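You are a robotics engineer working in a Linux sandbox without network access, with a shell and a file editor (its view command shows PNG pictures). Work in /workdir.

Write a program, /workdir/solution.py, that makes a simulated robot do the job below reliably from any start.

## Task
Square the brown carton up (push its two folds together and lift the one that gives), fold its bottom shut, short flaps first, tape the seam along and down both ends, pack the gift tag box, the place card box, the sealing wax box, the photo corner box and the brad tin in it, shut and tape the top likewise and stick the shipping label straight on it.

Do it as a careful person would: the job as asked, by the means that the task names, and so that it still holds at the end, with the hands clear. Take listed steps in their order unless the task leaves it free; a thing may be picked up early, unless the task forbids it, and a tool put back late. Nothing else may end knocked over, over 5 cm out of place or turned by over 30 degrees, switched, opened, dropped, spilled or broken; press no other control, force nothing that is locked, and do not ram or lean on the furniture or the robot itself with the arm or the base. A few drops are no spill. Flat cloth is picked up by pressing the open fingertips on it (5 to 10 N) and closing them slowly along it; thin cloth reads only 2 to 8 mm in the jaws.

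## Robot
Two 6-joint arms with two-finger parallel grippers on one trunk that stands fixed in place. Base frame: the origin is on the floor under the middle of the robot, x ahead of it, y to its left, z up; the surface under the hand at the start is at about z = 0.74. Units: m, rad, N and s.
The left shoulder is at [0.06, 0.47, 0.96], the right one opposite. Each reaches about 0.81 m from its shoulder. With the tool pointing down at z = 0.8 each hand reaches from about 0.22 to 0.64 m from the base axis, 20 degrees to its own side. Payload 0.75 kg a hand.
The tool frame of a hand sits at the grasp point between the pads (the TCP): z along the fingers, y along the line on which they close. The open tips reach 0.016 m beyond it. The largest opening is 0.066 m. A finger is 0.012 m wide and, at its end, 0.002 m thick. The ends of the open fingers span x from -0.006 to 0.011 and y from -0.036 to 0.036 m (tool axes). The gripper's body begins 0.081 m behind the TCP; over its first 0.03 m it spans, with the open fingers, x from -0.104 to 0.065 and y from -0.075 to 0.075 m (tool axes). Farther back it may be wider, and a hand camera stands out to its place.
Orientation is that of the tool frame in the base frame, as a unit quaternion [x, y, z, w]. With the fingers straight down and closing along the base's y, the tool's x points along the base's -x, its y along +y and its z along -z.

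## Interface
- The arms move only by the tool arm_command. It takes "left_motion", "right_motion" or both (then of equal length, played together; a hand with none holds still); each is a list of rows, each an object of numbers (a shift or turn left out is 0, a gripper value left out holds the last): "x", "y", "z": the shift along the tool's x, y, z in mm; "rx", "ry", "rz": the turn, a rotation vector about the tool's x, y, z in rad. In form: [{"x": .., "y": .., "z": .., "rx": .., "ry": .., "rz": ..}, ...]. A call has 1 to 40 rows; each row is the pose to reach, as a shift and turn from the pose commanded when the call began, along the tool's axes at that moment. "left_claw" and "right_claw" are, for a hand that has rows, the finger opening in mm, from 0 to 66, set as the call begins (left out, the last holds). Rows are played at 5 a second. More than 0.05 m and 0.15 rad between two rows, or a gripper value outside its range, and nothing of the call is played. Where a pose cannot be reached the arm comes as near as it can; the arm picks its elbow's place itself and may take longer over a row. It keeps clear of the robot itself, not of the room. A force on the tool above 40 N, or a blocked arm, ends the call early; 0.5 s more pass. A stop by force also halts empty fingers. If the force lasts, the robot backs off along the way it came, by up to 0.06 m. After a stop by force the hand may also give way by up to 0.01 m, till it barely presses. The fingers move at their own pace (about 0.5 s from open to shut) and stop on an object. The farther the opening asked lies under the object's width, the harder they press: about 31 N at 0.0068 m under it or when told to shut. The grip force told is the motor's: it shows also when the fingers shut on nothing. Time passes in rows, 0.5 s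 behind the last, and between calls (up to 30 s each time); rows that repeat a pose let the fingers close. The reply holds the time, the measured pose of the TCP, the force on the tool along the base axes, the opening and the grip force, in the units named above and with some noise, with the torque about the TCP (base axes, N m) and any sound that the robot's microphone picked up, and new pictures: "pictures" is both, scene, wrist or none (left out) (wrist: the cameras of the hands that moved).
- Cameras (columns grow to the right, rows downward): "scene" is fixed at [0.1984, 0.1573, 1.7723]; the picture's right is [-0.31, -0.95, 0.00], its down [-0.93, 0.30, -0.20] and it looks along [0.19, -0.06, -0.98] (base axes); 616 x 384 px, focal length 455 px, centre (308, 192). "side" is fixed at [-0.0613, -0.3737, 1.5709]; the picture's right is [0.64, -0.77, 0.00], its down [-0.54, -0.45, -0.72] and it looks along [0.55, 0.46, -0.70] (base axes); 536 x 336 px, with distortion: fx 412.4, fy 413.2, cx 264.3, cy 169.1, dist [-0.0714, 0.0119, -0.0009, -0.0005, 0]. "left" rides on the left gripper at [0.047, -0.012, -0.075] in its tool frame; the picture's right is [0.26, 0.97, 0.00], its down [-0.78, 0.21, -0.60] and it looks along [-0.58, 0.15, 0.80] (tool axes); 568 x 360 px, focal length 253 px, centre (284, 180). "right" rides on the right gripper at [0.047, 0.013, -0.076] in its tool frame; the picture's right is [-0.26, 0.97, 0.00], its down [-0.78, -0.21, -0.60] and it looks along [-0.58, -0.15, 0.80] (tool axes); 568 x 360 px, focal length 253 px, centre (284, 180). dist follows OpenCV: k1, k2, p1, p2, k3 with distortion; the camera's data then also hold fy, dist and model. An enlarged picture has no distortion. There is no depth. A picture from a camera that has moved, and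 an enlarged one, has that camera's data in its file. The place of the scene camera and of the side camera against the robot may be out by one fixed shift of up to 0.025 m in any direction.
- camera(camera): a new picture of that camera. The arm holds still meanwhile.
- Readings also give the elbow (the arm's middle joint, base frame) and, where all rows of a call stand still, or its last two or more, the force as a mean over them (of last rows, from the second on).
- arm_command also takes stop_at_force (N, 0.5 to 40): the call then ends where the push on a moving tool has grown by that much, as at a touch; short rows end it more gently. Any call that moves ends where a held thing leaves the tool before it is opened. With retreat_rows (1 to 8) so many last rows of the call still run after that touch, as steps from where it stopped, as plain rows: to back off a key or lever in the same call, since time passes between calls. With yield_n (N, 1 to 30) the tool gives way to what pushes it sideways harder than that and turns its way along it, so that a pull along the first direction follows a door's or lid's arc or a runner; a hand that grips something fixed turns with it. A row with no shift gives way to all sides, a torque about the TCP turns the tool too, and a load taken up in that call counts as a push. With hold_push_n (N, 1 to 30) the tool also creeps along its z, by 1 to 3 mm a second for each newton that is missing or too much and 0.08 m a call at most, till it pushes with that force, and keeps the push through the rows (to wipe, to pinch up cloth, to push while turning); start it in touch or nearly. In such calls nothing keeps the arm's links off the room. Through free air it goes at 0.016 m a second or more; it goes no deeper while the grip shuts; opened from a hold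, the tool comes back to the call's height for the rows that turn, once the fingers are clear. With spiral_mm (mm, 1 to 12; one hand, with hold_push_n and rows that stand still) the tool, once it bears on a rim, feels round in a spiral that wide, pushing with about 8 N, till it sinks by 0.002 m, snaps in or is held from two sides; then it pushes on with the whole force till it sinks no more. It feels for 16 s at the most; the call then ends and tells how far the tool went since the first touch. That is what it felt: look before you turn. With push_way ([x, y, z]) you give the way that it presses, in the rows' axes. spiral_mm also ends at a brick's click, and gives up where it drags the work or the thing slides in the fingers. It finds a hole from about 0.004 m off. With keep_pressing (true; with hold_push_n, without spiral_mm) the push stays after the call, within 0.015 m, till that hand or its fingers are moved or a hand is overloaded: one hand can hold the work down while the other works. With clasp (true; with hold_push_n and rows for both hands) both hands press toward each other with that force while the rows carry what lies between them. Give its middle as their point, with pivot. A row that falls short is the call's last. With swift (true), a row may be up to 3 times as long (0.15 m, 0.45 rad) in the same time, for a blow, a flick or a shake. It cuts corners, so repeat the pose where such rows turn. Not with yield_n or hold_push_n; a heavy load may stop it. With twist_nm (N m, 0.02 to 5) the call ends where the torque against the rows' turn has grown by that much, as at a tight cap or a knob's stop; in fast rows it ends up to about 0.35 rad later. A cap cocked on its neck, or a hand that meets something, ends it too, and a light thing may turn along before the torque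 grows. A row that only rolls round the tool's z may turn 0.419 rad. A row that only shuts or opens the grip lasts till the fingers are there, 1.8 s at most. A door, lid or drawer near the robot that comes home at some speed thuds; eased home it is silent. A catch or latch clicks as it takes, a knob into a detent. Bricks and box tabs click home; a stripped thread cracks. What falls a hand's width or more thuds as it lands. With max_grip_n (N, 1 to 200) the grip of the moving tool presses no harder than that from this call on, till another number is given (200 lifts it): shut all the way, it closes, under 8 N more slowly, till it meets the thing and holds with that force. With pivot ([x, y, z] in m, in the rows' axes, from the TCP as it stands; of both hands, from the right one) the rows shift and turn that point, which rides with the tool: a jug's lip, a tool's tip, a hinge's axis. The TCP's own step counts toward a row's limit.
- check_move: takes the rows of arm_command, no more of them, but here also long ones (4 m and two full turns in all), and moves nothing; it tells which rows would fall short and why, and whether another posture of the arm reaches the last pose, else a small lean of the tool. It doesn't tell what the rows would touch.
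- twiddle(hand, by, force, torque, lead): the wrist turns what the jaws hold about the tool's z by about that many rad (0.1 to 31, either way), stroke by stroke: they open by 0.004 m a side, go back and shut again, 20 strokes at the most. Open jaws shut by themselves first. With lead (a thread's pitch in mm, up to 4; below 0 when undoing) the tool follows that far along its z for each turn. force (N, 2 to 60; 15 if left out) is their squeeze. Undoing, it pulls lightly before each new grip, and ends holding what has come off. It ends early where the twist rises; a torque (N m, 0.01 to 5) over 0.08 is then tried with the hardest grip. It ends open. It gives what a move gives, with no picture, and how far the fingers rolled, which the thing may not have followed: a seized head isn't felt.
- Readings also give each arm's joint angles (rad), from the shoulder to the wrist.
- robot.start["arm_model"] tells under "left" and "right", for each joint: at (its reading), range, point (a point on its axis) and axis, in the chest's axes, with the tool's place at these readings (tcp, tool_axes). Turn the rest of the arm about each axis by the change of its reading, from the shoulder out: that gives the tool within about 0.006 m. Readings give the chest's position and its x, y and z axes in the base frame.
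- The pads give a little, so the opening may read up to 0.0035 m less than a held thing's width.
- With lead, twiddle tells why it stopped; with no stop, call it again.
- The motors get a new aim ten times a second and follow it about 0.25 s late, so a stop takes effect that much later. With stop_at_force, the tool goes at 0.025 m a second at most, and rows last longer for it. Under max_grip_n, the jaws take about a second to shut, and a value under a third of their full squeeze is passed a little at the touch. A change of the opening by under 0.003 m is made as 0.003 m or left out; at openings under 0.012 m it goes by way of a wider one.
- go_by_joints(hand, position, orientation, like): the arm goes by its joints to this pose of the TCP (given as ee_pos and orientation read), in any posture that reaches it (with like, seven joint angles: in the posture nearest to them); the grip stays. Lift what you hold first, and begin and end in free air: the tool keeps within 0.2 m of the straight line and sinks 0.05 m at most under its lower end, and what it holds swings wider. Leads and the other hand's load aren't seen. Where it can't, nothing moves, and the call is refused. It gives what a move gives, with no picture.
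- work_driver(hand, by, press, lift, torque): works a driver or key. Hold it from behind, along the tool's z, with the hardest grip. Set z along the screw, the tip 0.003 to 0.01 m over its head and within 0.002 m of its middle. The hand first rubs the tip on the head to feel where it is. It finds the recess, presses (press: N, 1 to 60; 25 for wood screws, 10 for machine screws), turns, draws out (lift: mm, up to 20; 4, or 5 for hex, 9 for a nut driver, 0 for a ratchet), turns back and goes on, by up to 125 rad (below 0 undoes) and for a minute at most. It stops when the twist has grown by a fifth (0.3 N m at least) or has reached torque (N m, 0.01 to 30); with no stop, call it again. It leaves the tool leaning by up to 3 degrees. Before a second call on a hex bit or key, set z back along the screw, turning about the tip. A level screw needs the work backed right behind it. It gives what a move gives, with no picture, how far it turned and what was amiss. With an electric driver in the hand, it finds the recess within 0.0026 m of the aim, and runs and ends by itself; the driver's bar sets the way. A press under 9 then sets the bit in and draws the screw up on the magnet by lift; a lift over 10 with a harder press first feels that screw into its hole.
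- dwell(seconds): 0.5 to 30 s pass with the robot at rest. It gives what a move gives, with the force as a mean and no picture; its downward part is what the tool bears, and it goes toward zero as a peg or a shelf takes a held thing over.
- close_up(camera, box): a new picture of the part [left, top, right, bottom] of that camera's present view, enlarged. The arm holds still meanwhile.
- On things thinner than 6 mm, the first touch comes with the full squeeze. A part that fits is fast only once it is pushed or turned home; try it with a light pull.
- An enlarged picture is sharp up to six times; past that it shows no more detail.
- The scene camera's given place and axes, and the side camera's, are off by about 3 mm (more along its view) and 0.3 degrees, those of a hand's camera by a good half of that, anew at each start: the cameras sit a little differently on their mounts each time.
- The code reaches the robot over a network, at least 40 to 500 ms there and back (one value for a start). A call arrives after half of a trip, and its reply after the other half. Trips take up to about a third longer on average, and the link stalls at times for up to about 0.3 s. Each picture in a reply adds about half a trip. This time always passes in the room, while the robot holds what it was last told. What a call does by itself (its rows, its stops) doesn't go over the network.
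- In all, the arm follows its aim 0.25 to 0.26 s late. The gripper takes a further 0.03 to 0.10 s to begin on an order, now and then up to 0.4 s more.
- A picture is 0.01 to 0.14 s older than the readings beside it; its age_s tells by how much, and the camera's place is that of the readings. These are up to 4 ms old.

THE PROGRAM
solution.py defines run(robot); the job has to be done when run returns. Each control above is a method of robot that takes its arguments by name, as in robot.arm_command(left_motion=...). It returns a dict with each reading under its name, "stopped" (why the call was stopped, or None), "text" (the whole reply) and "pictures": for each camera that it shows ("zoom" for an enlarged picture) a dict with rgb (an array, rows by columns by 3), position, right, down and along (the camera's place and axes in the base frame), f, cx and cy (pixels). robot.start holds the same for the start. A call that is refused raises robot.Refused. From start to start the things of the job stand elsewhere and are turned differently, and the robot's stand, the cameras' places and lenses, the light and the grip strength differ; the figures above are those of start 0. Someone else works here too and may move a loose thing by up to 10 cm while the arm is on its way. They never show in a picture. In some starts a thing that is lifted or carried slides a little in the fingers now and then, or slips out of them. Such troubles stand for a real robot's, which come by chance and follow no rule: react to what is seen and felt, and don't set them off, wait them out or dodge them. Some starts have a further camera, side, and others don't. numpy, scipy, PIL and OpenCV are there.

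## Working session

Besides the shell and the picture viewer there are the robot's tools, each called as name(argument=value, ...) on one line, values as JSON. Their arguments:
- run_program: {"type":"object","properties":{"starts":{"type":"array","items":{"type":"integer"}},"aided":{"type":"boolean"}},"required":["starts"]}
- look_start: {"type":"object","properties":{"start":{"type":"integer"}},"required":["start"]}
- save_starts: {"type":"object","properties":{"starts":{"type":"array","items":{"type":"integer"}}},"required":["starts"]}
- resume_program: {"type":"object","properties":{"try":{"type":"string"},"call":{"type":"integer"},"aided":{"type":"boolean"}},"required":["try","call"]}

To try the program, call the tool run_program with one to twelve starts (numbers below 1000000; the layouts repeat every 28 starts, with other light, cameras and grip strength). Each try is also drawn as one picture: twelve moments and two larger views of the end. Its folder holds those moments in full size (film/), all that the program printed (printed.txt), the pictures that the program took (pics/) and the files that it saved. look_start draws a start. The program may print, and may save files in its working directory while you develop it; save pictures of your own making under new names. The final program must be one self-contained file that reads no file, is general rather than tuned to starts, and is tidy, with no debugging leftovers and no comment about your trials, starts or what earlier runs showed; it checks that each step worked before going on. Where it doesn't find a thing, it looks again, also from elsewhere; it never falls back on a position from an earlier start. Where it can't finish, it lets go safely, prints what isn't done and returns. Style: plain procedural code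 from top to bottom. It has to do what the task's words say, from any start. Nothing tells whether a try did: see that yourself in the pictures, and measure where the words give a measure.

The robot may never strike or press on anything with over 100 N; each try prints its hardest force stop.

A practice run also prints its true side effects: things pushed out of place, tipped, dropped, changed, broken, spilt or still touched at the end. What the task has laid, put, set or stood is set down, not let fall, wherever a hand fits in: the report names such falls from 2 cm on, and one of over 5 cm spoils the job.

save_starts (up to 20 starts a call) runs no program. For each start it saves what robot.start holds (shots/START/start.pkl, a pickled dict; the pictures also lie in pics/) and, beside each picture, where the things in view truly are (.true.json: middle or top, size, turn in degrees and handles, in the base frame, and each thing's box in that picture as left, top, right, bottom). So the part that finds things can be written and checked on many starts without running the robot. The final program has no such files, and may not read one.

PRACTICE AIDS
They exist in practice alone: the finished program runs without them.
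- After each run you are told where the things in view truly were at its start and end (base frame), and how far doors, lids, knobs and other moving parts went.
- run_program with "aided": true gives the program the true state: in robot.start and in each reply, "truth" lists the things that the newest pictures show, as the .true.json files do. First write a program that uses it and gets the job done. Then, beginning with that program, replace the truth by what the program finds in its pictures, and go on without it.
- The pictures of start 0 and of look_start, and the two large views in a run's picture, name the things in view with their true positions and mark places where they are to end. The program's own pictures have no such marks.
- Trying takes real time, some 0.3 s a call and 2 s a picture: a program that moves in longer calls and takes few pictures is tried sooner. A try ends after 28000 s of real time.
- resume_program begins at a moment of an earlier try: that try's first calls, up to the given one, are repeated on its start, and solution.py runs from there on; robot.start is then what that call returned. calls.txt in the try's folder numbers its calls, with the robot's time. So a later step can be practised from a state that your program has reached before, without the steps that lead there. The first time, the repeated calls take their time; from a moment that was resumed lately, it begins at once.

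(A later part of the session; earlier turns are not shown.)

View /workdir/tmp/a.png

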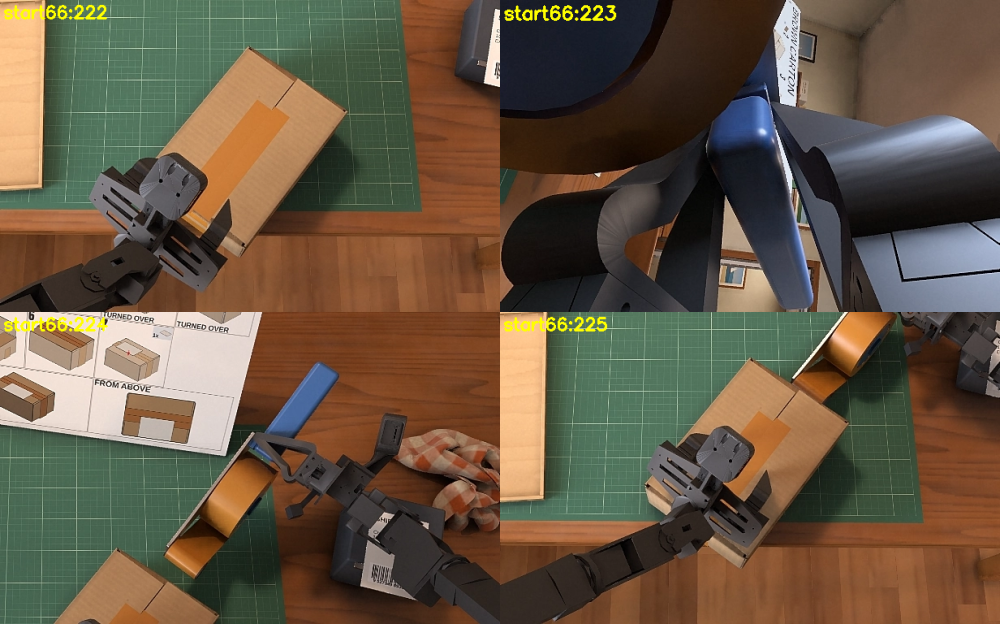

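```bash
cd /workdir; wc -l src/*.py; cat src/p7_taping.py
```

```text
  195 src/p1_core.py
  353 src/p2_motion.py
  280 src/p3_camera.py
  317 src/p4_seeing.py
  317 src/p5_carton.py
   88 src/p6_flaps.py
  336 src/p7_taping.py
  244 src/p8_packing.py
   52 src/p9_run.py
 2182 total


# ------------------------------------------------------------------ the tape gun

# The gun's frame sits in its roller: x runs up the handle, y toward the roll and z along the roller.
GUN = dict(runs=0)      # how it sits in the hand, where it belongs, and how often the strip in hand has been run
GUN_GRIP = inverse(tip(np.array([0.18, 0.033, 0.026]), frame(Z, -X)))
GUN_BODY = np.vstack([disc(0, 0, 0.0125, (-0.029, 0.029)), disc(0.106, 0.06, 0.053, (-0.029, 0.022)),
                      corners((0.2, 0.25, 0.297), (0.022, 0.044), (-0.012, 0.012))])
GUN_WEIGHT, GUN_CENTRE, SHOULDER_TORQUE = 4.2, np.array([0.133, 0.045, 0]), 15.0
# With the forearm level, the wrist swings from the posture that picks the gun up to the one that tapes.
CARRY = np.array([[0.38, 0.22, 1.44, 1.57, bend, -1.57] for bend in (1.5, 0.45, -0.45)])
# The roller's way, as (along the seam, over the top, lean of the handle).
TO_WALL = [(-0.18, 0.04, -15), (-0.15, -0.01, -60), (-0.143, -0.037, -60), (-0.135, -0.035, -60)]
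UP_WALL = [(-0.126, -0.034, -60), (-0.126, -0.015, -63), (-0.126, 0.035, -63)]
TO_TOP = [(-0.108, 0.035, 5), (-0.101, 0.0125, 5)]
ALONG_TOP = [(-0.055, 0.0125, 5), (0.04, 0.0125, 5)]
TEAR_OFF = [(0.03, 0.055, 0), (-0.065, 0.06, 0)]


def rolling(spot, stations, grip):
    """The tool poses that put the gun's roller at these stations."""
    a, n = heading(spot[2]), heading(spot[2] - 90)
    return [pose(on_top(spot, along - 0.003, 0, up), frame(n, Z * np.cos(lean * DEG) + a * np.sin(lean * DEG))) @ inverse(grip)
            for along, up, lean in stations]


def lying_gun(spot):
    return placed(spot, GUN_MIDDLE) @ pose([0.106, -0.06, 0], np.diag([-1, 1, -1]))


def holding(spot, along=0.09):
    """The left hand's open fingers keep both long flaps down, ahead of the strip."""
    return tip(on_top(spot, along, 0, 0.002), tool(spot[2] + 180, 52))


def gun_spare(path, skip, grip=GUN_GRIP):
    """How much the right arm has to spare on this joint path with the gun in its hand: in joints, strength and room."""
    poses = [forward('right', q) for q in path]
    strain = 0
    for q, T in zip(path, poses):
        lever = apply(T @ grip, GUN_CENTRE) - SHOULDER['right']
        strain = max(strain, abs(torques('right', q)[0][1]) + GUN_WEIGHT * lever @ heading(q[0] / DEG))
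    body, skip = np.vstack([apply(T @ grip, GUN_BODY) for T in poses]), skip + ('table',)
    return [min(slack(q - ARM['right']['offset']) for q in path) - 0.04, np.abs(path[:, 4]).min() - 0.15, 0.1 * (SHOULDER_TORQUE - strain),
            8 * room('right', poses, 0.022, skip), 8 * clearance(body, skip)]


def taping_path(spot):
    way = rolling(spot, TO_WALL + UP_WALL + TO_TOP + ALONG_TOP + TEAR_OFF, gripped([4, 0, 5, 3]))
    found = [postures('right', T) for T in way]
    if not all(found):
        raise Failed('the seam is out of reach')
    return np.array([min(both, key=lambda q: q[4]) for both in found])


def taping_spare(spot):
    """What there is to spare in all the steps that are done with the carton at this spot."""
    try:
        path = taping_path(spot)
    except Failed:
        return [-1]
    skip = ('carton',)
    grasping = apply(lying_gun(SPOT['tape gun']) @ inverse(GUN_GRIP), hand_points('right', 0.05))
    return (gun_spare(path, ('carton', 'tape gun')) + [2 * (spot[0] - STATE['mat'][0] + 0.17), 0.3 - 0.02 * abs(spot[2] - 133)]
            + [4 * clearance(disc(*spot[:2], 0.137, (0.745,)), ('table', 'carton')) - 0.02]
            + [5 * distance(grasping, spot, LENGTH / 2, BREADTH / 2, 1) - 0.03]
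            + [max(spare(hand, way[:2] + way[-3:], 0.066, skip) for way in crease_ways(spot, hand)[::2]) for hand in SIDE]
            + [max(spare(hand, way, 0, skip) for way in long_flap_ways(spot, hand, (95,))[:2]) for hand in SIDE]
            + [max(spare(hand, way[1:], 0, skip) for way in swinging_ways(hand, spot, spot - 95 * Z, spot[2], LENGTH / 2)[1:3])
               for hand in SIDE]
            + [spare('left', [T], 0.066, skip) for T in (holding(spot), holding(spot, 0), drag_way([spot])[1])])


def plan_taping():
    """Choose where the carton is shut and taped."""
    starts = [(x, y, turn) for x in (0.36, 0.39, 0.42) for y in (-0.07, -0.03, 0.01, 0.05) for turn in (128, 138)]
    PLACE['taping'] = best_plan(taping_spare, starts, [0.02, 0.02, 6])


def raising(spot, askew, pull, sideways, turn):
    """The gun is stood up on its front end, which is drawn along the table only while the gun is fairly flat."""
    lying, grasp, foot = lying_gun(spot), inverse(GUN_GRIP)[:3, 3], 0.029 * Z

    def axes(t):
        return rot(Z, (askew + turn * t * t) * DEG) @ rot(heading(spot[2] + 90 - sideways), 78 * t * DEG) @ lying[:3, :3]

    first, last = (apply(lying, grasp) - pull * t * heading(spot[2]) + axes(t) @ (foot - grasp) for t in (0, 1))
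    way = []
    for t in np.linspace(0, 1, 16):
        p = first + (last - first) * min(1, 1.8 * t) - axes(t) @ foot
        way.append(pose(np.r_[p[:2], TABLE - 0.001 - (GUN_BODY @ axes(t)[2]).min()], axes(t)))
    return [shifted(way[0], 0.08 * Z)] + way + [shifted(way[-1], 0.07 * Z)]


def plan_raising(spot, grip):
    """The right arm's joint path from over the lying gun to where the gun hangs from the hand."""
    def path_of(x, step=1.0):
        way = [T @ inverse(grip) for T in raising(spot, *x)]
        start = nearest('right', way[0], np.array([0.4, 0.4, 1.8, 0, 1, -2.7]))
        return [start] + [trace({'right': nearest('right', a, start)}, {'right': [b]}, step, 1)['right'] for a, b in zip(way, way[1:])]

    def margins(x):
        try:
            path = np.vstack(path_of(x))
        except Failed:
            return [-1]
        path = np.vstack([path, np.linspace(path[-1], CARRY[0], 6)])
        return gun_spare(path, ('tape gun',), grip) + [0.2 - 0.006 * abs(x[0]), 0.4 - 2 * x[1]]

    starts = [(askew, pull, 20, turn) for askew in (0, -12) for pull in (-0.02, 0.02, 0.06) for turn in (-20, -40, -60)]
    return path_of(best_plan(margins, starts, [5, 0.02, 12, 12]), 0.015)


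def bear(weight):
    """The right arm takes over so much of the gun's weight."""
    grip = gripped(GUN['seat'])
    ARM['right']['load'] = (apply(grip, GUN_CENTRE) * (weight == GUN_WEIGHT), weight * Z)
    ARM['right']['held'] = apply(grip, GUN_BODY) if weight else np.zeros((0, 3))


def gripped(x):
    """The gun's frame in the hand's, if it has pitched and twisted by x[:2] degrees and slid by x[2:] mm."""
    return pose([x[2] / 1000, 0, x[3] / 1000], rot(Z, x[1] * DEG) @ rot(Y, -x[0] * DEG)) @ GUN_GRIP


def gun_parts(picture, T):
    """The blue handle and hub, the orange roll and the shiny side plate, which may show any colour; nearer ones last."""
    eye = apply(inverse(T), picture['pose'][:3, 3])
    handle = np.vstack([corners((0.172, 0.29), (0.022, 0.044), (-0.0145, 0.0145)), corners((0.167, 0.294), (0.026, 0.04), (-0.01, 0.01))])
    parts = [(2, disc(0.106, 0.06, 0.053, (-0.024, 0.024))), (1, disc(0.106, 0.06, 0.035, (0.024 * np.sign(eye[2]),)))]
    parts.insert(2 * int(eye[0] > 0.16), (1, handle))
    if eye[2] > 0.027:
        parts.append((3, np.vstack([disc(0, 0, 0.015, (0.027,)), disc(0.106, 0.06, 0.03, (0.027,)), corners((0.19,), (0.02, 0.046), (0.027,))])))
    return [(number, apply(T, points)) for number, points in parts]


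def fit_grip(pictures, T, guess):
    clues = [[clue(picture, names) for names in ('blue', 'orange wood')] for picture in pictures]
    for picture, fields in zip(pictures, clues):
        image = paint(picture, gun_parts(picture, T @ gripped(guess)))
        for number, weight in enumerate((1, 0.4)):
            fields[number] = fields[number] * weight / (np.count_nonzero(image == number + 1) + 2000)

    def score(x):
        seen = sum(agreement(picture, gun_parts(picture, T @ gripped(x)), fields)[0] for picture, fields in zip(pictures, clues))
        return seen - 0.002 * np.sum(np.minimum(((x - [guess[0], 0, guess[2], guess[3]]) / [15, 1.5, 10, 4]) ** 2, [25, 400, 25, 25]))

    slid = max((guess + [pitch, 0, along, out] for pitch in (-12, 0, 12) for along in (0, 30, 60, 90) for out in (0, 16, 32)), key=score)
    x = max((climb(score, start, [4, 1, 4, 2], 2) for start in (guess, guess + [10, 0, 0, 0], slid)), key=score)
    return minimize(lambda y: -score(y), x, method='Nelder-Mead', options=dict(initial_simplex=x + 2 * np.eye(5, 4), maxfev=150)).x


def see_grip():
    """See how the gun sits in the hand. Tells whether that is still as before."""
    T, before = actual('right'), GUN['seat']
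    if not 0.012 < width('right') < 0.032:
        bear(0)
        raise Failed('the tape gun has left the hand')
    GUN['seat'] = fit_grip([take('right'), look_at(apply(T @ gripped(before), GUN_BODY), 0.06)], T, before) * [1, 0, 1, 1]
    bear(GUN_WEIGHT)
    return np.abs(GUN['seat'] - before).max() < 8


def check_grip():
    see_grip()
    if (np.abs(GUN['seat']) > [14, 1, 28, 16]).any():
        raise Failed('the tape gun has slid in the hand')


def look_for_gun():
    """If the gun has been moved since the hand left it, it belongs where it lies now."""
    look_for('tape gun')
    if 'place' not in GUN or 'left at' in GUN and apart(SPOT['tape gun'], GUN['left at']) > 0.02:
        GUN['place'] = SPOT['tape gun']
    GUN['left at'] = SPOT['tape gun']


def pick_gun():
    for _ in range(5):
        look_for_gun()
        over, down, *up, away = plan_raising(SPOT['tape gun'], GUN_GRIP)
        travel('right', over)
        jaws(right=0.05)
        if still_in_view('tape gun', 'right'):
            del GUN['left at']
            play({'right': down})
            settle('right')
            jaws(right=0)
            if 0.018 < width('right') < 0.027:
                break
            jaws(right=0.05)
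            play({'right': np.vstack([down[::-1], over])})
        park('right')
    else:
        raise Failed('the tape gun could not be picked up')
    GUN['seat'] = np.array([0., 0, 4, 2])
    del BLOCKS['tape gun']
    bear(3)
    play({'right': np.vstack(up)})
    bear(GUN_WEIGHT)
    play({'right': away})
    check_grip()
    for q in CARRY:
        hop('right', q)
    check_grip()


def put_gun_back():
    """Lay the gun down where it belongs, however it now sits in the hand."""
    if ARM['right']['q'][4] < 0:
        travel('right', CARRY[2])
        hop('right', CARRY[1])
        hop('right', CARRY[0])
    see_grip()
    for _ in range(3):
        over, down, *up, away = plan_raising(GUN['place'], gripped(GUN['seat']))
        hop('right', away[-1])
        if see_grip():
            break
        rise('right', by=0.06)
    play({'right': away[::-1]})
    bear(3)
    play({'right': np.vstack([down[-1], *up])[::-1]})
    bear(0)
    jaws(right=0.05)
    play({'right': np.vstack([down[::-1], over])})
    remember('tape gun', GUN['place'])
    park('right')
    look_for_gun()


# ------------------------------------------------------------------ taping

def press(hand, T, force):
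    """Come down on the carton at this pose and stay there, pressing."""
    go(0.015, **{hand: shifted(T, 0.018 * Z)})
    push(hand, -Z)
    go(0.01, **{hand: T})
    push(hand, -force * Z)
    go(hold=2, **{hand: T})


def roll(stations, step, force=(0, 0, 0)):
    """Take the gun's roller through these stations, pressing with this force."""
    grip = gripped(GUN['seat'])
    push('right', force, grip[:3, 3])
    go(step, right=rolling(SPOT['carton'], stations, grip))


def run_tape():
    """One strip, up the right-hand end wall and along most of the seam, while the left hand holds the carton.

    It first holds it in the middle, so that the roller can't tip it, and later makes way for the roller."""
    approach('left', [shifted(holding(SPOT['carton']), up * Z) for up in (0.1, 0)], 0.066)
    if not still_there():
        raise Failed('the carton has been moved')
    spot, a = SPOT['carton'], heading(SPOT['carton'][2])
    go(left=shifted(holding(spot, 0.005), 0.09 * Z))
    press('left', holding(spot, 0.005), 12)
    expect_carton(STATE['stance'], spot, [90] * 4)
    travel('right', taping_path(spot)[0])
    roll(TO_WALL[:2], 0.03)
    check_grip()
    GUN['runs'] += 1
    roll(TO_WALL[2:], 0.008)
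    settle('right')
    for force in (3, 4, 5):
        roll(UP_WALL[:1], 0.004, force * a)
    for _ in range(3):
        beyond = (fingertip('right') - apply(aim('right'), FINGERTIP)) @ a
        if beyond < 0.004:
            break
        SPOT['carton'][:2] += min(beyond - 0.002, 0.007) * a[:2]
        roll(UP_WALL[:1], 0.004, 5 * a)
    roll(UP_WALL[1:], 0.005, 4.5 * a)
    roll(TO_TOP[:1], 0.01)
    see_grip()
    roll(TO_TOP[1:], 0.005)
    roll(ALONG_TOP[:1], 0.008, -6 * Z)
    rise('left', by=0.018)
    press('left', holding(spot), 12)
    roll(ALONG_TOP[1:], 0.008, -6 * Z)
    roll(TEAR_OFF, 0.01)
    see_grip()
    travel('right', CARRY[2])
    rise('left', by=0.06)
    park('left')


def contrast(picture, places):
    """How much redder, bluer and lighter the carton is near its middle than beside it: for both sides, at each (along, up)."""
    def tones(acrosses):
        points = np.array([[on_top(SPOT['carton'], along, across, up) for across in acrosses] for along, up in places])
        return np.median([sample(picture, image, points, np.nan) for image in colours(picture)], axis=2)

    return np.array([tones(side * np.linspace(0.004, 0.016, 4)) - tones(side * np.linspace(0.04, 0.056, 5)) for side in (1, -1)])


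def strip_holds():
    """Look at the strip: on the seam with the scene camera, on the end wall with the right hand's.

    Tape is less blue than the card, unless it shines; the gap between open flaps is dark."""
    spot = see_carton()
    seam = contrast(look_at(around(spot, 0.13, 0.91), 0), [(along, 0) for along in np.arange(-0.105, 0.02, 0.01)])
    views = [[tip(on_top(spot, 0.0003 * turn - 0.16, -0.0007 * turn, 0.03), tool(spot[2] - turn, tilt))]
             for turn in (0, 25, 50) for tilt in (25, 10)]
    approach('right', choose('right', views, 0.066), 0.066)
    wall = contrast(take('right'), [(-LENGTH / 2, up) for up in np.arange(-0.032, -0.007, 0.004)])
    park('right')
    on_seam = (np.linalg.norm(seam, axis=1) > 0.045) & (seam[:, 2] > -0.33)
    return on_seam.all(0).mean() > 0.65 and (wall[:, 1] < -0.13).any(0).mean() > 0.8


def lay_strip():
    while not (GUN['runs'] and strip_holds()):
        if GUN['runs'] == 3:
            STATE['doubts'].append('a strip of tape does not seem to hold')
            break
        if apart(see_carton(), PLACE['taping']) > 0.03:
            swing_to(PLACE['taping'])
        pick_gun()
        run_tape()
        put_gun_back()
    for _ in range(3):
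        look_for_gun()
        if apart(SPOT['tape gun'], GUN['place']) < 0.04:
            break
        pick_gun()
        put_gun_back()
    GUN['runs'] = 0


def turn_round():
    swing_to(PLACE['taping'] - [0, 0, 180])
    expect_carton(STATE['stance'], SPOT['carton'][:3] + [0, 0, 180])
```

```bash
cd /workdir; cat src/p2_motion.py
```

```text
# ------------------------------------------------------------------ the arms

STATE = {}      # the robot, its newest readings and the scene camera
ARM = {}        # for each hand: calibration, aim, command and what it bears
BLOCKS = {}     # for each thing, the boxes that the hands keep clear of

HOME = np.array([-0.85, -0.3, 2.0, 0.0, 1.25, 0.0])
STIFFNESS = np.array([110, 106, 150, 30, 60, 20.])
# A joint's lag in degrees: constant, per N m of weight, friction, and friction per N m.
LAG = np.array([[0.05, 0, 0.15, 0], [0.2, 0.1, 0.5, 0.068], [0.15, 0.025, 0.4, 0.016],
                [0, 0.2, 0.2, 0], [0, 0.2, 0.22, 0], [0, 0, 0.25, 0]])
LAG_SPREAD = np.array([[0.1, 0, 0.05, 0], [0.2, 0.06, 0.1, 0.015], [0.2, 0.04, 0.1, 0.01],
                       [0.15, 0.2, 0.08, 0], [0.15, 0.2, 0.08, 0], [0.2, 0, 0.1, 0]])
FINGERTIP = np.array([0, 0, 0.016])
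NO_FORCE = (FINGERTIP, np.zeros(3))


def call(control, **arguments):
    reply = getattr(STATE['robot'], control)(**arguments)
    STATE['readings'].update(reply)
    return reply


def joints(hand):
    return np.delete(STATE['readings'][hand + '_joint angles'], 2)


def width(hand):
    return STATE['readings'][hand + '_width']


def actual(hand):
    """Where the tool truly is: the joint readings, put right by the calibration."""
    return forward(hand, joints(hand) + ARM[hand]['offset'])


def fingertip(hand):
    return apply(actual(hand), FINGERTIP)


def aim(hand):
    return forward(hand, ARM[hand]['q'])


def begin(robot):
    STATE.update(robot=robot, readings=dict(robot.start), doubts=[])
    for hand in SIDE:
        q = joints(hand)
        ARM[hand] = dict(offset=np.zeros(6), q=q, way=np.zeros(6), bias=np.zeros(6), lag=LAG.copy(), seen=[],
                         command=nominal(hand, q), load=NO_FORCE, push=NO_FORCE, held=np.zeros((0, 3)), opening=0.066)
    BLOCKS['table'] = [((0.9, 0, 0), 0.8, 2.0, TABLE)]
    BLOCKS['trunk'] = [((-0.2, 0, 0), 0.37, 0.62, 0.833)] + [((*s[:2], 0), 0.075, 0.075, 1.0) for s in SHOULDER.values()]


def distance(points, spot, a, b, top):
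    """The least distance of the points from a box that stands at a spot, with this half length, half width and top."""
    p = (points - [spot[0], spot[1], top]) @ rot(Z, spot[2] * DEG)
    d = np.c_[np.abs(p[:, 0]) - a, np.abs(p[:, 1]) - b, p[:, 2]]
    return (np.linalg.norm(np.maximum(d, 0), axis=1) + np.minimum(d.max(1), 0)).min()


def clearance(points, skip=()):
    """The least distance of the points from the known things."""
    return min(distance(points, *box) for name, boxes in BLOCKS.items() if name not in skip for box in boxes)


def room(hand, poses, opening=None, skip=()):
    """The least clearance of a hand, with what it holds, over these poses."""
    points = np.vstack([hand_points(hand, ARM[hand]['opening'] if opening is None else opening), ARM[hand]['held']])
    return clearance(np.vstack([apply(T, points) for T in poses]), skip)


def sag(hand, way):
    """How far the fingertips sink for each metre that they are held back while pushing this way."""
    points, axes, T = links(hand, ARM[hand]['q'])
    levers = np.cross(axes, apply(T, FINGERTIP) - points)
    give = levers.T @ (levers @ way / STIFFNESS)
    return give[2] / (give @ way)


def torques(hand, q):
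    """The joint torques from the arm's own weight, and those from what the hand bears and pushes."""
    points, axes, T = links(hand, q)

    def of(p, force):
        return np.einsum('ij,ij->i', np.cross(p - points, force), axes)

    own = (of(points[0] + 0.7 * (points[2] - points[0]), -7.8 * Z) * [1, 1, 0, 0, 0, 0]
           + of((points[2] + points[3]) / 2, -10.9 * Z) * [1, 1, 1, 0, 0, 0] + of(apply(T, [-0.013, 0, -0.115]), -11 * Z))
    return own, sum(of(apply(T, p), -force) for p, force in (ARM[hand]['load'], ARM[hand]['push']))


def lag_terms(hand):
    arm = ARM[hand]
    own, outer = torques(hand, arm['q'])
    return np.c_[np.ones(6), own, -arm['way'], -arm['way'] * np.abs(own + outer)], outer / STIFFNESS


def command_for(hand, q):
    """Take q as the new aim and give the joint angles to ask for, allowing for sag, friction and pushing."""
    arm = ARM[hand]
    arm['way'] = np.clip(arm['way'] + (q - arm['q']) / (0.25 * DEG), -1, 1)
    arm['q'] = q
    terms, give = lag_terms(hand)
    return q - arm['offset'] - (terms * arm['lag']).sum(1) * DEG - give + arm['bias']


def learn_lag(hand, before, asked):
    """Refit the lag of the joints that have just made a free move."""
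    arm = ARM[hand]
    if arm['push'][1].any():
        return
    q = joints(hand)
    terms, give = lag_terms(hand)
    error = (q - asked - give) / DEG
    usable = (np.abs(q - before) > 0.7 * DEG) & (np.abs(arm['way']) > 0.99) & (np.abs(error - (terms * arm['lag']).sum(1)) < 1.5)
    usable[[3, 5]] &= abs(q[4]) > 0.3
    arm['seen'] = arm['seen'][-99:] + [(terms * usable[:, None], error * usable)]
    weight = 4 * 0.97 ** np.arange(len(arm['seen']))[::-1]
    for j in range(6):
        A = np.array([t[j] for t, _ in arm['seen']])
        left = (np.array([e[j] for _, e in arm['seen']]) - A @ LAG[j]) * weight
        A = A * LAG_SPREAD[j] * weight[:, None]
        arm['lag'][j] = LAG[j] + LAG_SPREAD[j] * np.linalg.solve(A.T @ A + np.eye(4), A.T @ left)


def push(hand, force, at=FINGERTIP):
    """From the next move on, the hand presses with this force at this point of the tool."""
    ARM[hand]['push'] = (np.asarray(at, float), np.asarray(force, float))


def hop(hand, q, last_resort=False):
    """Go to these joint angles in one move by the joints."""
    arm = ARM[hand]
    kept, before = dict(arm), joints(hand)
    arm['bias'] = np.zeros(6)
    asked = np.clip(command_for(hand, q), LIMITS[:, 0] + 0.01, LIMITS[:, 1] - 0.01)
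    T = nominal(hand, asked)
    try:
        reply = call('go_by_joints', hand=hand, position=T[:3, 3].tolist(), like=np.insert(asked, 2, 0).tolist(),
                     orientation=Rotation.from_matrix(T[:3, :3]).as_quat().tolist())
    except STATE['robot'].Refused:
        arm.update(kept)
        if np.abs(q - arm['q']).max() < 0.3:
            if last_resort:
                raise Failed(f'the {hand} arm found no way') from None
            return play({hand: np.linspace(arm['q'], q, 5)[1:]})
        hop(hand, (arm['q'] + q) / 2, last_resort)
        return hop(hand, q, last_resort)
    arm['command'] = T
    if reply['stopped']:
        halted(hand)
        if 'held thing' not in reply['stopped']:
            raise Failed(reply['stopped'])
        return hop(hand, q, last_resort)
    learn_lag(hand, before, asked)


def halted(hand):
    """After a stop, the aim is where the arm has come to."""
    q = joints(hand)
    ARM[hand].update(q=q + ARM[hand]['offset'], way=np.zeros(6), command=nominal(hand, q))


def travel(hand, goal, skip=()):
    """Go to these joint angles through free air, raising the arm on the way as far as it needs."""
    start = ARM[hand]['q']
    ways = []
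    for lift in (0, 0.15, 0.3, 0.5, 0.7):
        up = np.array([0, lift, 0, 0, 0, 0])
        stops = [start, start - up, goal - up, goal] if lift else [start, goal]
        path = np.vstack([np.linspace(a, b, int(np.abs(b - a).max() / 0.08) + 2) for a, b in zip(stops, stops[1:])])
        free = room(hand, [forward(hand, q) for q in path], skip=skip)
        ways.append((free - 0.01 * lift, stops))
        if free > min(0.04, room(hand, [aim(hand), forward(hand, goal)], skip=skip) - 0.004):
            break
    stops = max(ways, key=lambda way: way[0])[1]
    for a, b in zip(stops, stops[1:]):
        for q in np.linspace(a, b, int(np.abs(b - a).max() / 1.8) + 2)[1:]:
            hop(hand, q)


def play(paths, hold=0, **options):
    """Follow joint paths of equal length by rows, with one hand or both."""
    paths = {hand: list(path) + [path[-1]] * hold for hand, path in paths.items()}
    before = {hand: joints(hand) for hand in paths}
    rows = {hand: [ARM[hand]['command']] for hand in paths}
    count = len(next(iter(paths.values())))
    for i in range(count):
        asked = {hand: command_for(hand, path[i]) for hand, path in paths.items()}
        ends = {hand: nominal(hand, q) for hand, q in asked.items()}
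        n = 1 + int(max(np.max(np.divide(gap(rows[hand][-1], T), (0.048, 0.145))) for hand, T in ends.items()))
        for hand, T in ends.items():
            rows[hand] += [between(rows[hand][-1], T, (k + 1) / n) for k in range(n)]
    for first in range(1, len(next(iter(rows.values()))), 40):
        motions = {}
        for hand in paths:
            steps = [inverse(ARM[hand]['command']) @ T for T in rows[hand][first:first + 40]]
            motions[hand + '_motion'] = [dict(zip(('x', 'y', 'z', 'rx', 'ry', 'rz'),
                                                  np.r_[1000 * D[:3, 3], turn_of(D[:3, :3])].tolist())) for D in steps]
        reply = call('arm_command', **motions, **options)
        for hand in paths:
            ARM[hand]['command'] = rows[hand][first:first + 40][-1]
        STATE['sounds'] = STATE.get('sounds', '') + ' '.join(s for s in reply['text'].split('\n') if s.startswith('heard'))
        if reply['stopped'] or 'short by' in reply['text']:
            return carry_on(paths, reply['stopped'], options)
    for hand in paths:
        learn_lag(hand, before[hand], asked[hand])


def carry_on(paths, stopped, options):
    """After a call has ended early: give up if a hand met something, else take up the paths again."""
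    for hand in paths:
        halted(hand)
    if stopped and 'held thing' not in stopped:
        for hand in paths:
            push(hand, np.zeros(3))
            hop(hand, ARM[hand]['q'], True)
        raise Failed(stopped)
    apart = sum(np.array([np.add(*gap(aim(hand), forward(hand, q))) for q in path]) for hand, path in paths.items())
    nearest_row = min(int(np.argmin(apart)) + 1, len(apart) - 1)
    for hand, path in paths.items():
        hop(hand, path[nearest_row], True)
    if nearest_row + 1 < len(apart):
        play({hand: path[nearest_row + 1:] for hand, path in paths.items()}, **options)


def trace(starts, ways, step=0.03, turn=0.1):
    """Joint paths, in time with each other, along straight lines through the poses of each hand."""
    count = max(len(way) for way in ways.values())
    ways = {hand: [forward(hand, starts[hand])] + list(way) + [way[-1]] * (count - len(way)) for hand, way in ways.items()}
    paths = {hand: [starts[hand]] for hand in ways}
    for i in range(count):
        n = 1 + int(max(np.max(np.divide(gap(way[i], way[i + 1]), (step, turn))) for way in ways.values()) - 1e-3)
        for hand, way in ways.items():
            for k in range(n):
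                paths[hand].append(nearest(hand, between(way[i], way[i + 1], (k + 1) / n), paths[hand][-1]))
    return {hand: np.array(path[1:]) for hand, path in paths.items()}


def go(step=0.03, turn=0.1, hold=0, **ways):
    """Move the named hands along straight lines to a pose, or through a list of poses."""
    ways = {hand: [way] if isinstance(way, np.ndarray) else way for hand, way in ways.items()}
    paths = trace({hand: ARM[hand]['q'] for hand in ways}, ways, step, turn)
    for hand, path in paths.items():
        if min(slack(q - ARM[hand]['offset']) for q in path) < 0:
            raise Failed(f'a joint of the {hand} arm would come to its end')
    play(paths, hold)


def together(stations):
    """Turn a list of {hand: pose} into {hand: list of poses}."""
    return {hand: [station[hand] for station in stations] for hand in stations[0]}


def ease(hand, way):
    """The best posture to begin this way in, and how well the arm gets through it: below 0, it doesn't."""
    stretch = 6 * (0.598 - max(np.linalg.norm(wrist_of(T) - SHOULDER[hand]) for T in way))
    options = []
    for start in postures(hand, way[0]):
        try:
            path = trace({hand: start}, {hand: way}, 0.06, 0.25)[hand]
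        except Failed:
            break
        score = min(min(slack(q - ARM[hand]['offset']) for q in path) - 0.04, np.abs(path[:, 4]).min() - 0.15, stretch, 0.25)
        options.append((score - 0.003 * np.abs(start - ARM[hand]['q']).max(), start))
    return max(options, key=lambda option: option[0], default=(min(stretch, -0.04), None))


def spare(hand, way, opening=None, skip=()):
    """How much a hand has to spare on this way, in its joints and in room: below 0, it doesn't get through."""
    return min(ease(hand, way)[0], 8 * room(hand, way, opening, skip))


def choose(hand, ways, opening=None, skip=(), enough=0.08):
    """The first of these ways that the hand has enough to spare on, else the best of them."""
    rated = []
    for way in ways:
        rated.append((spare(hand, way, opening, skip), way))
        if rated[-1][0] >= enough:
            break
    return max(rated, key=lambda option: option[0])[1]


def best_plan(margins, starts, steps):
    """The values that leave the most to spare in all the margins, searched from the best of the starts."""
    def tightness(x):
        return np.log(np.exp(-np.clip(margins(x), -2, 2) / 0.02).sum())

    start = np.array(min(starts, key=tightness), float)
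    simplex = start + np.vstack([np.zeros(len(steps)), np.diag(steps)])
    return minimize(tightness, start, method='Nelder-Mead', options=dict(initial_simplex=simplex, maxfev=25 * len(steps))).x


def approach(hand, way, opening=None, skip=()):
    """Travel to the first of these poses, in a posture from which the others can be reached."""
    start = ease(hand, way)[1]
    if start is None:
        raise Failed(f'the {hand} hand cannot reach {np.round(way[0][:3, 3], 2)}')
    travel(hand, start, skip)
    if opening is not None:
        jaws(**{hand: opening})


def blocked(hand):
    """Whether the hand has come to rest on something on its way down."""
    return actual(hand)[2, 3] - aim(hand)[2, 3] > 0.009


def settle(*hands):
    """Take out what is left between aim and actual place."""
    for _ in range(3):
        off = [hand for hand in hands if gap(actual(hand), aim(hand))[0] > 0.0015 and not blocked(hand)]
        if not off:
            return
        for hand in off:
            arm = ARM[hand]
            error = arm['q'] - joints(hand) - arm['offset']
            error = np.clip(error, -DEG, DEG) * (np.abs(error) > 0.1 * DEG)
            arm['bias'] = arm['bias'] + error
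            arm['way'] = np.where(error != 0, np.sign(error), arm['way'])
        play({hand: [ARM[hand]['q']] for hand in off})


def let_down(step, **goals):
    """Come down to these poses; the last few millimetres by the shoulders alone, which stop the most exactly."""
    levers = {hand: np.linalg.norm((T[:3, 3] - SHOULDER[hand])[:2]) for hand, T in goals.items()}
    for hand, lever in levers.items():
        ARM[hand]['bias'] = ARM[hand]['bias'] - np.eye(6)[1] * 0.003 / lever
    go(step, **goals)
    for _ in range(3):
        over = {hand: (fingertip(hand) - apply(T, FINGERTIP))[2] for hand, T in goals.items()}
        high = [hand for hand in goals if over[hand] > 0.0006]
        if not high:
            return
        for hand in high:
            ARM[hand]['bias'] = ARM[hand]['bias'] + np.eye(6)[1] * min(over[hand], 0.005) / levers[hand]
        play({hand: [ARM[hand]['q']] for hand in high})


def jaws(**openings):
    """Set the named hands' openings, in m."""
    for hand, opening in openings.items():
        ARM[hand]['opening'] = opening
    play({hand: [ARM[hand]['q']] for hand in openings}, 2, **{hand + '_claw': 1000 * w for hand, w in openings.items()})


def park(*hands):
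    for hand in hands or SIDE:
        if np.abs(ARM[hand]['q'] - HOME).max() > 0.01:
            travel(hand, HOME)
```

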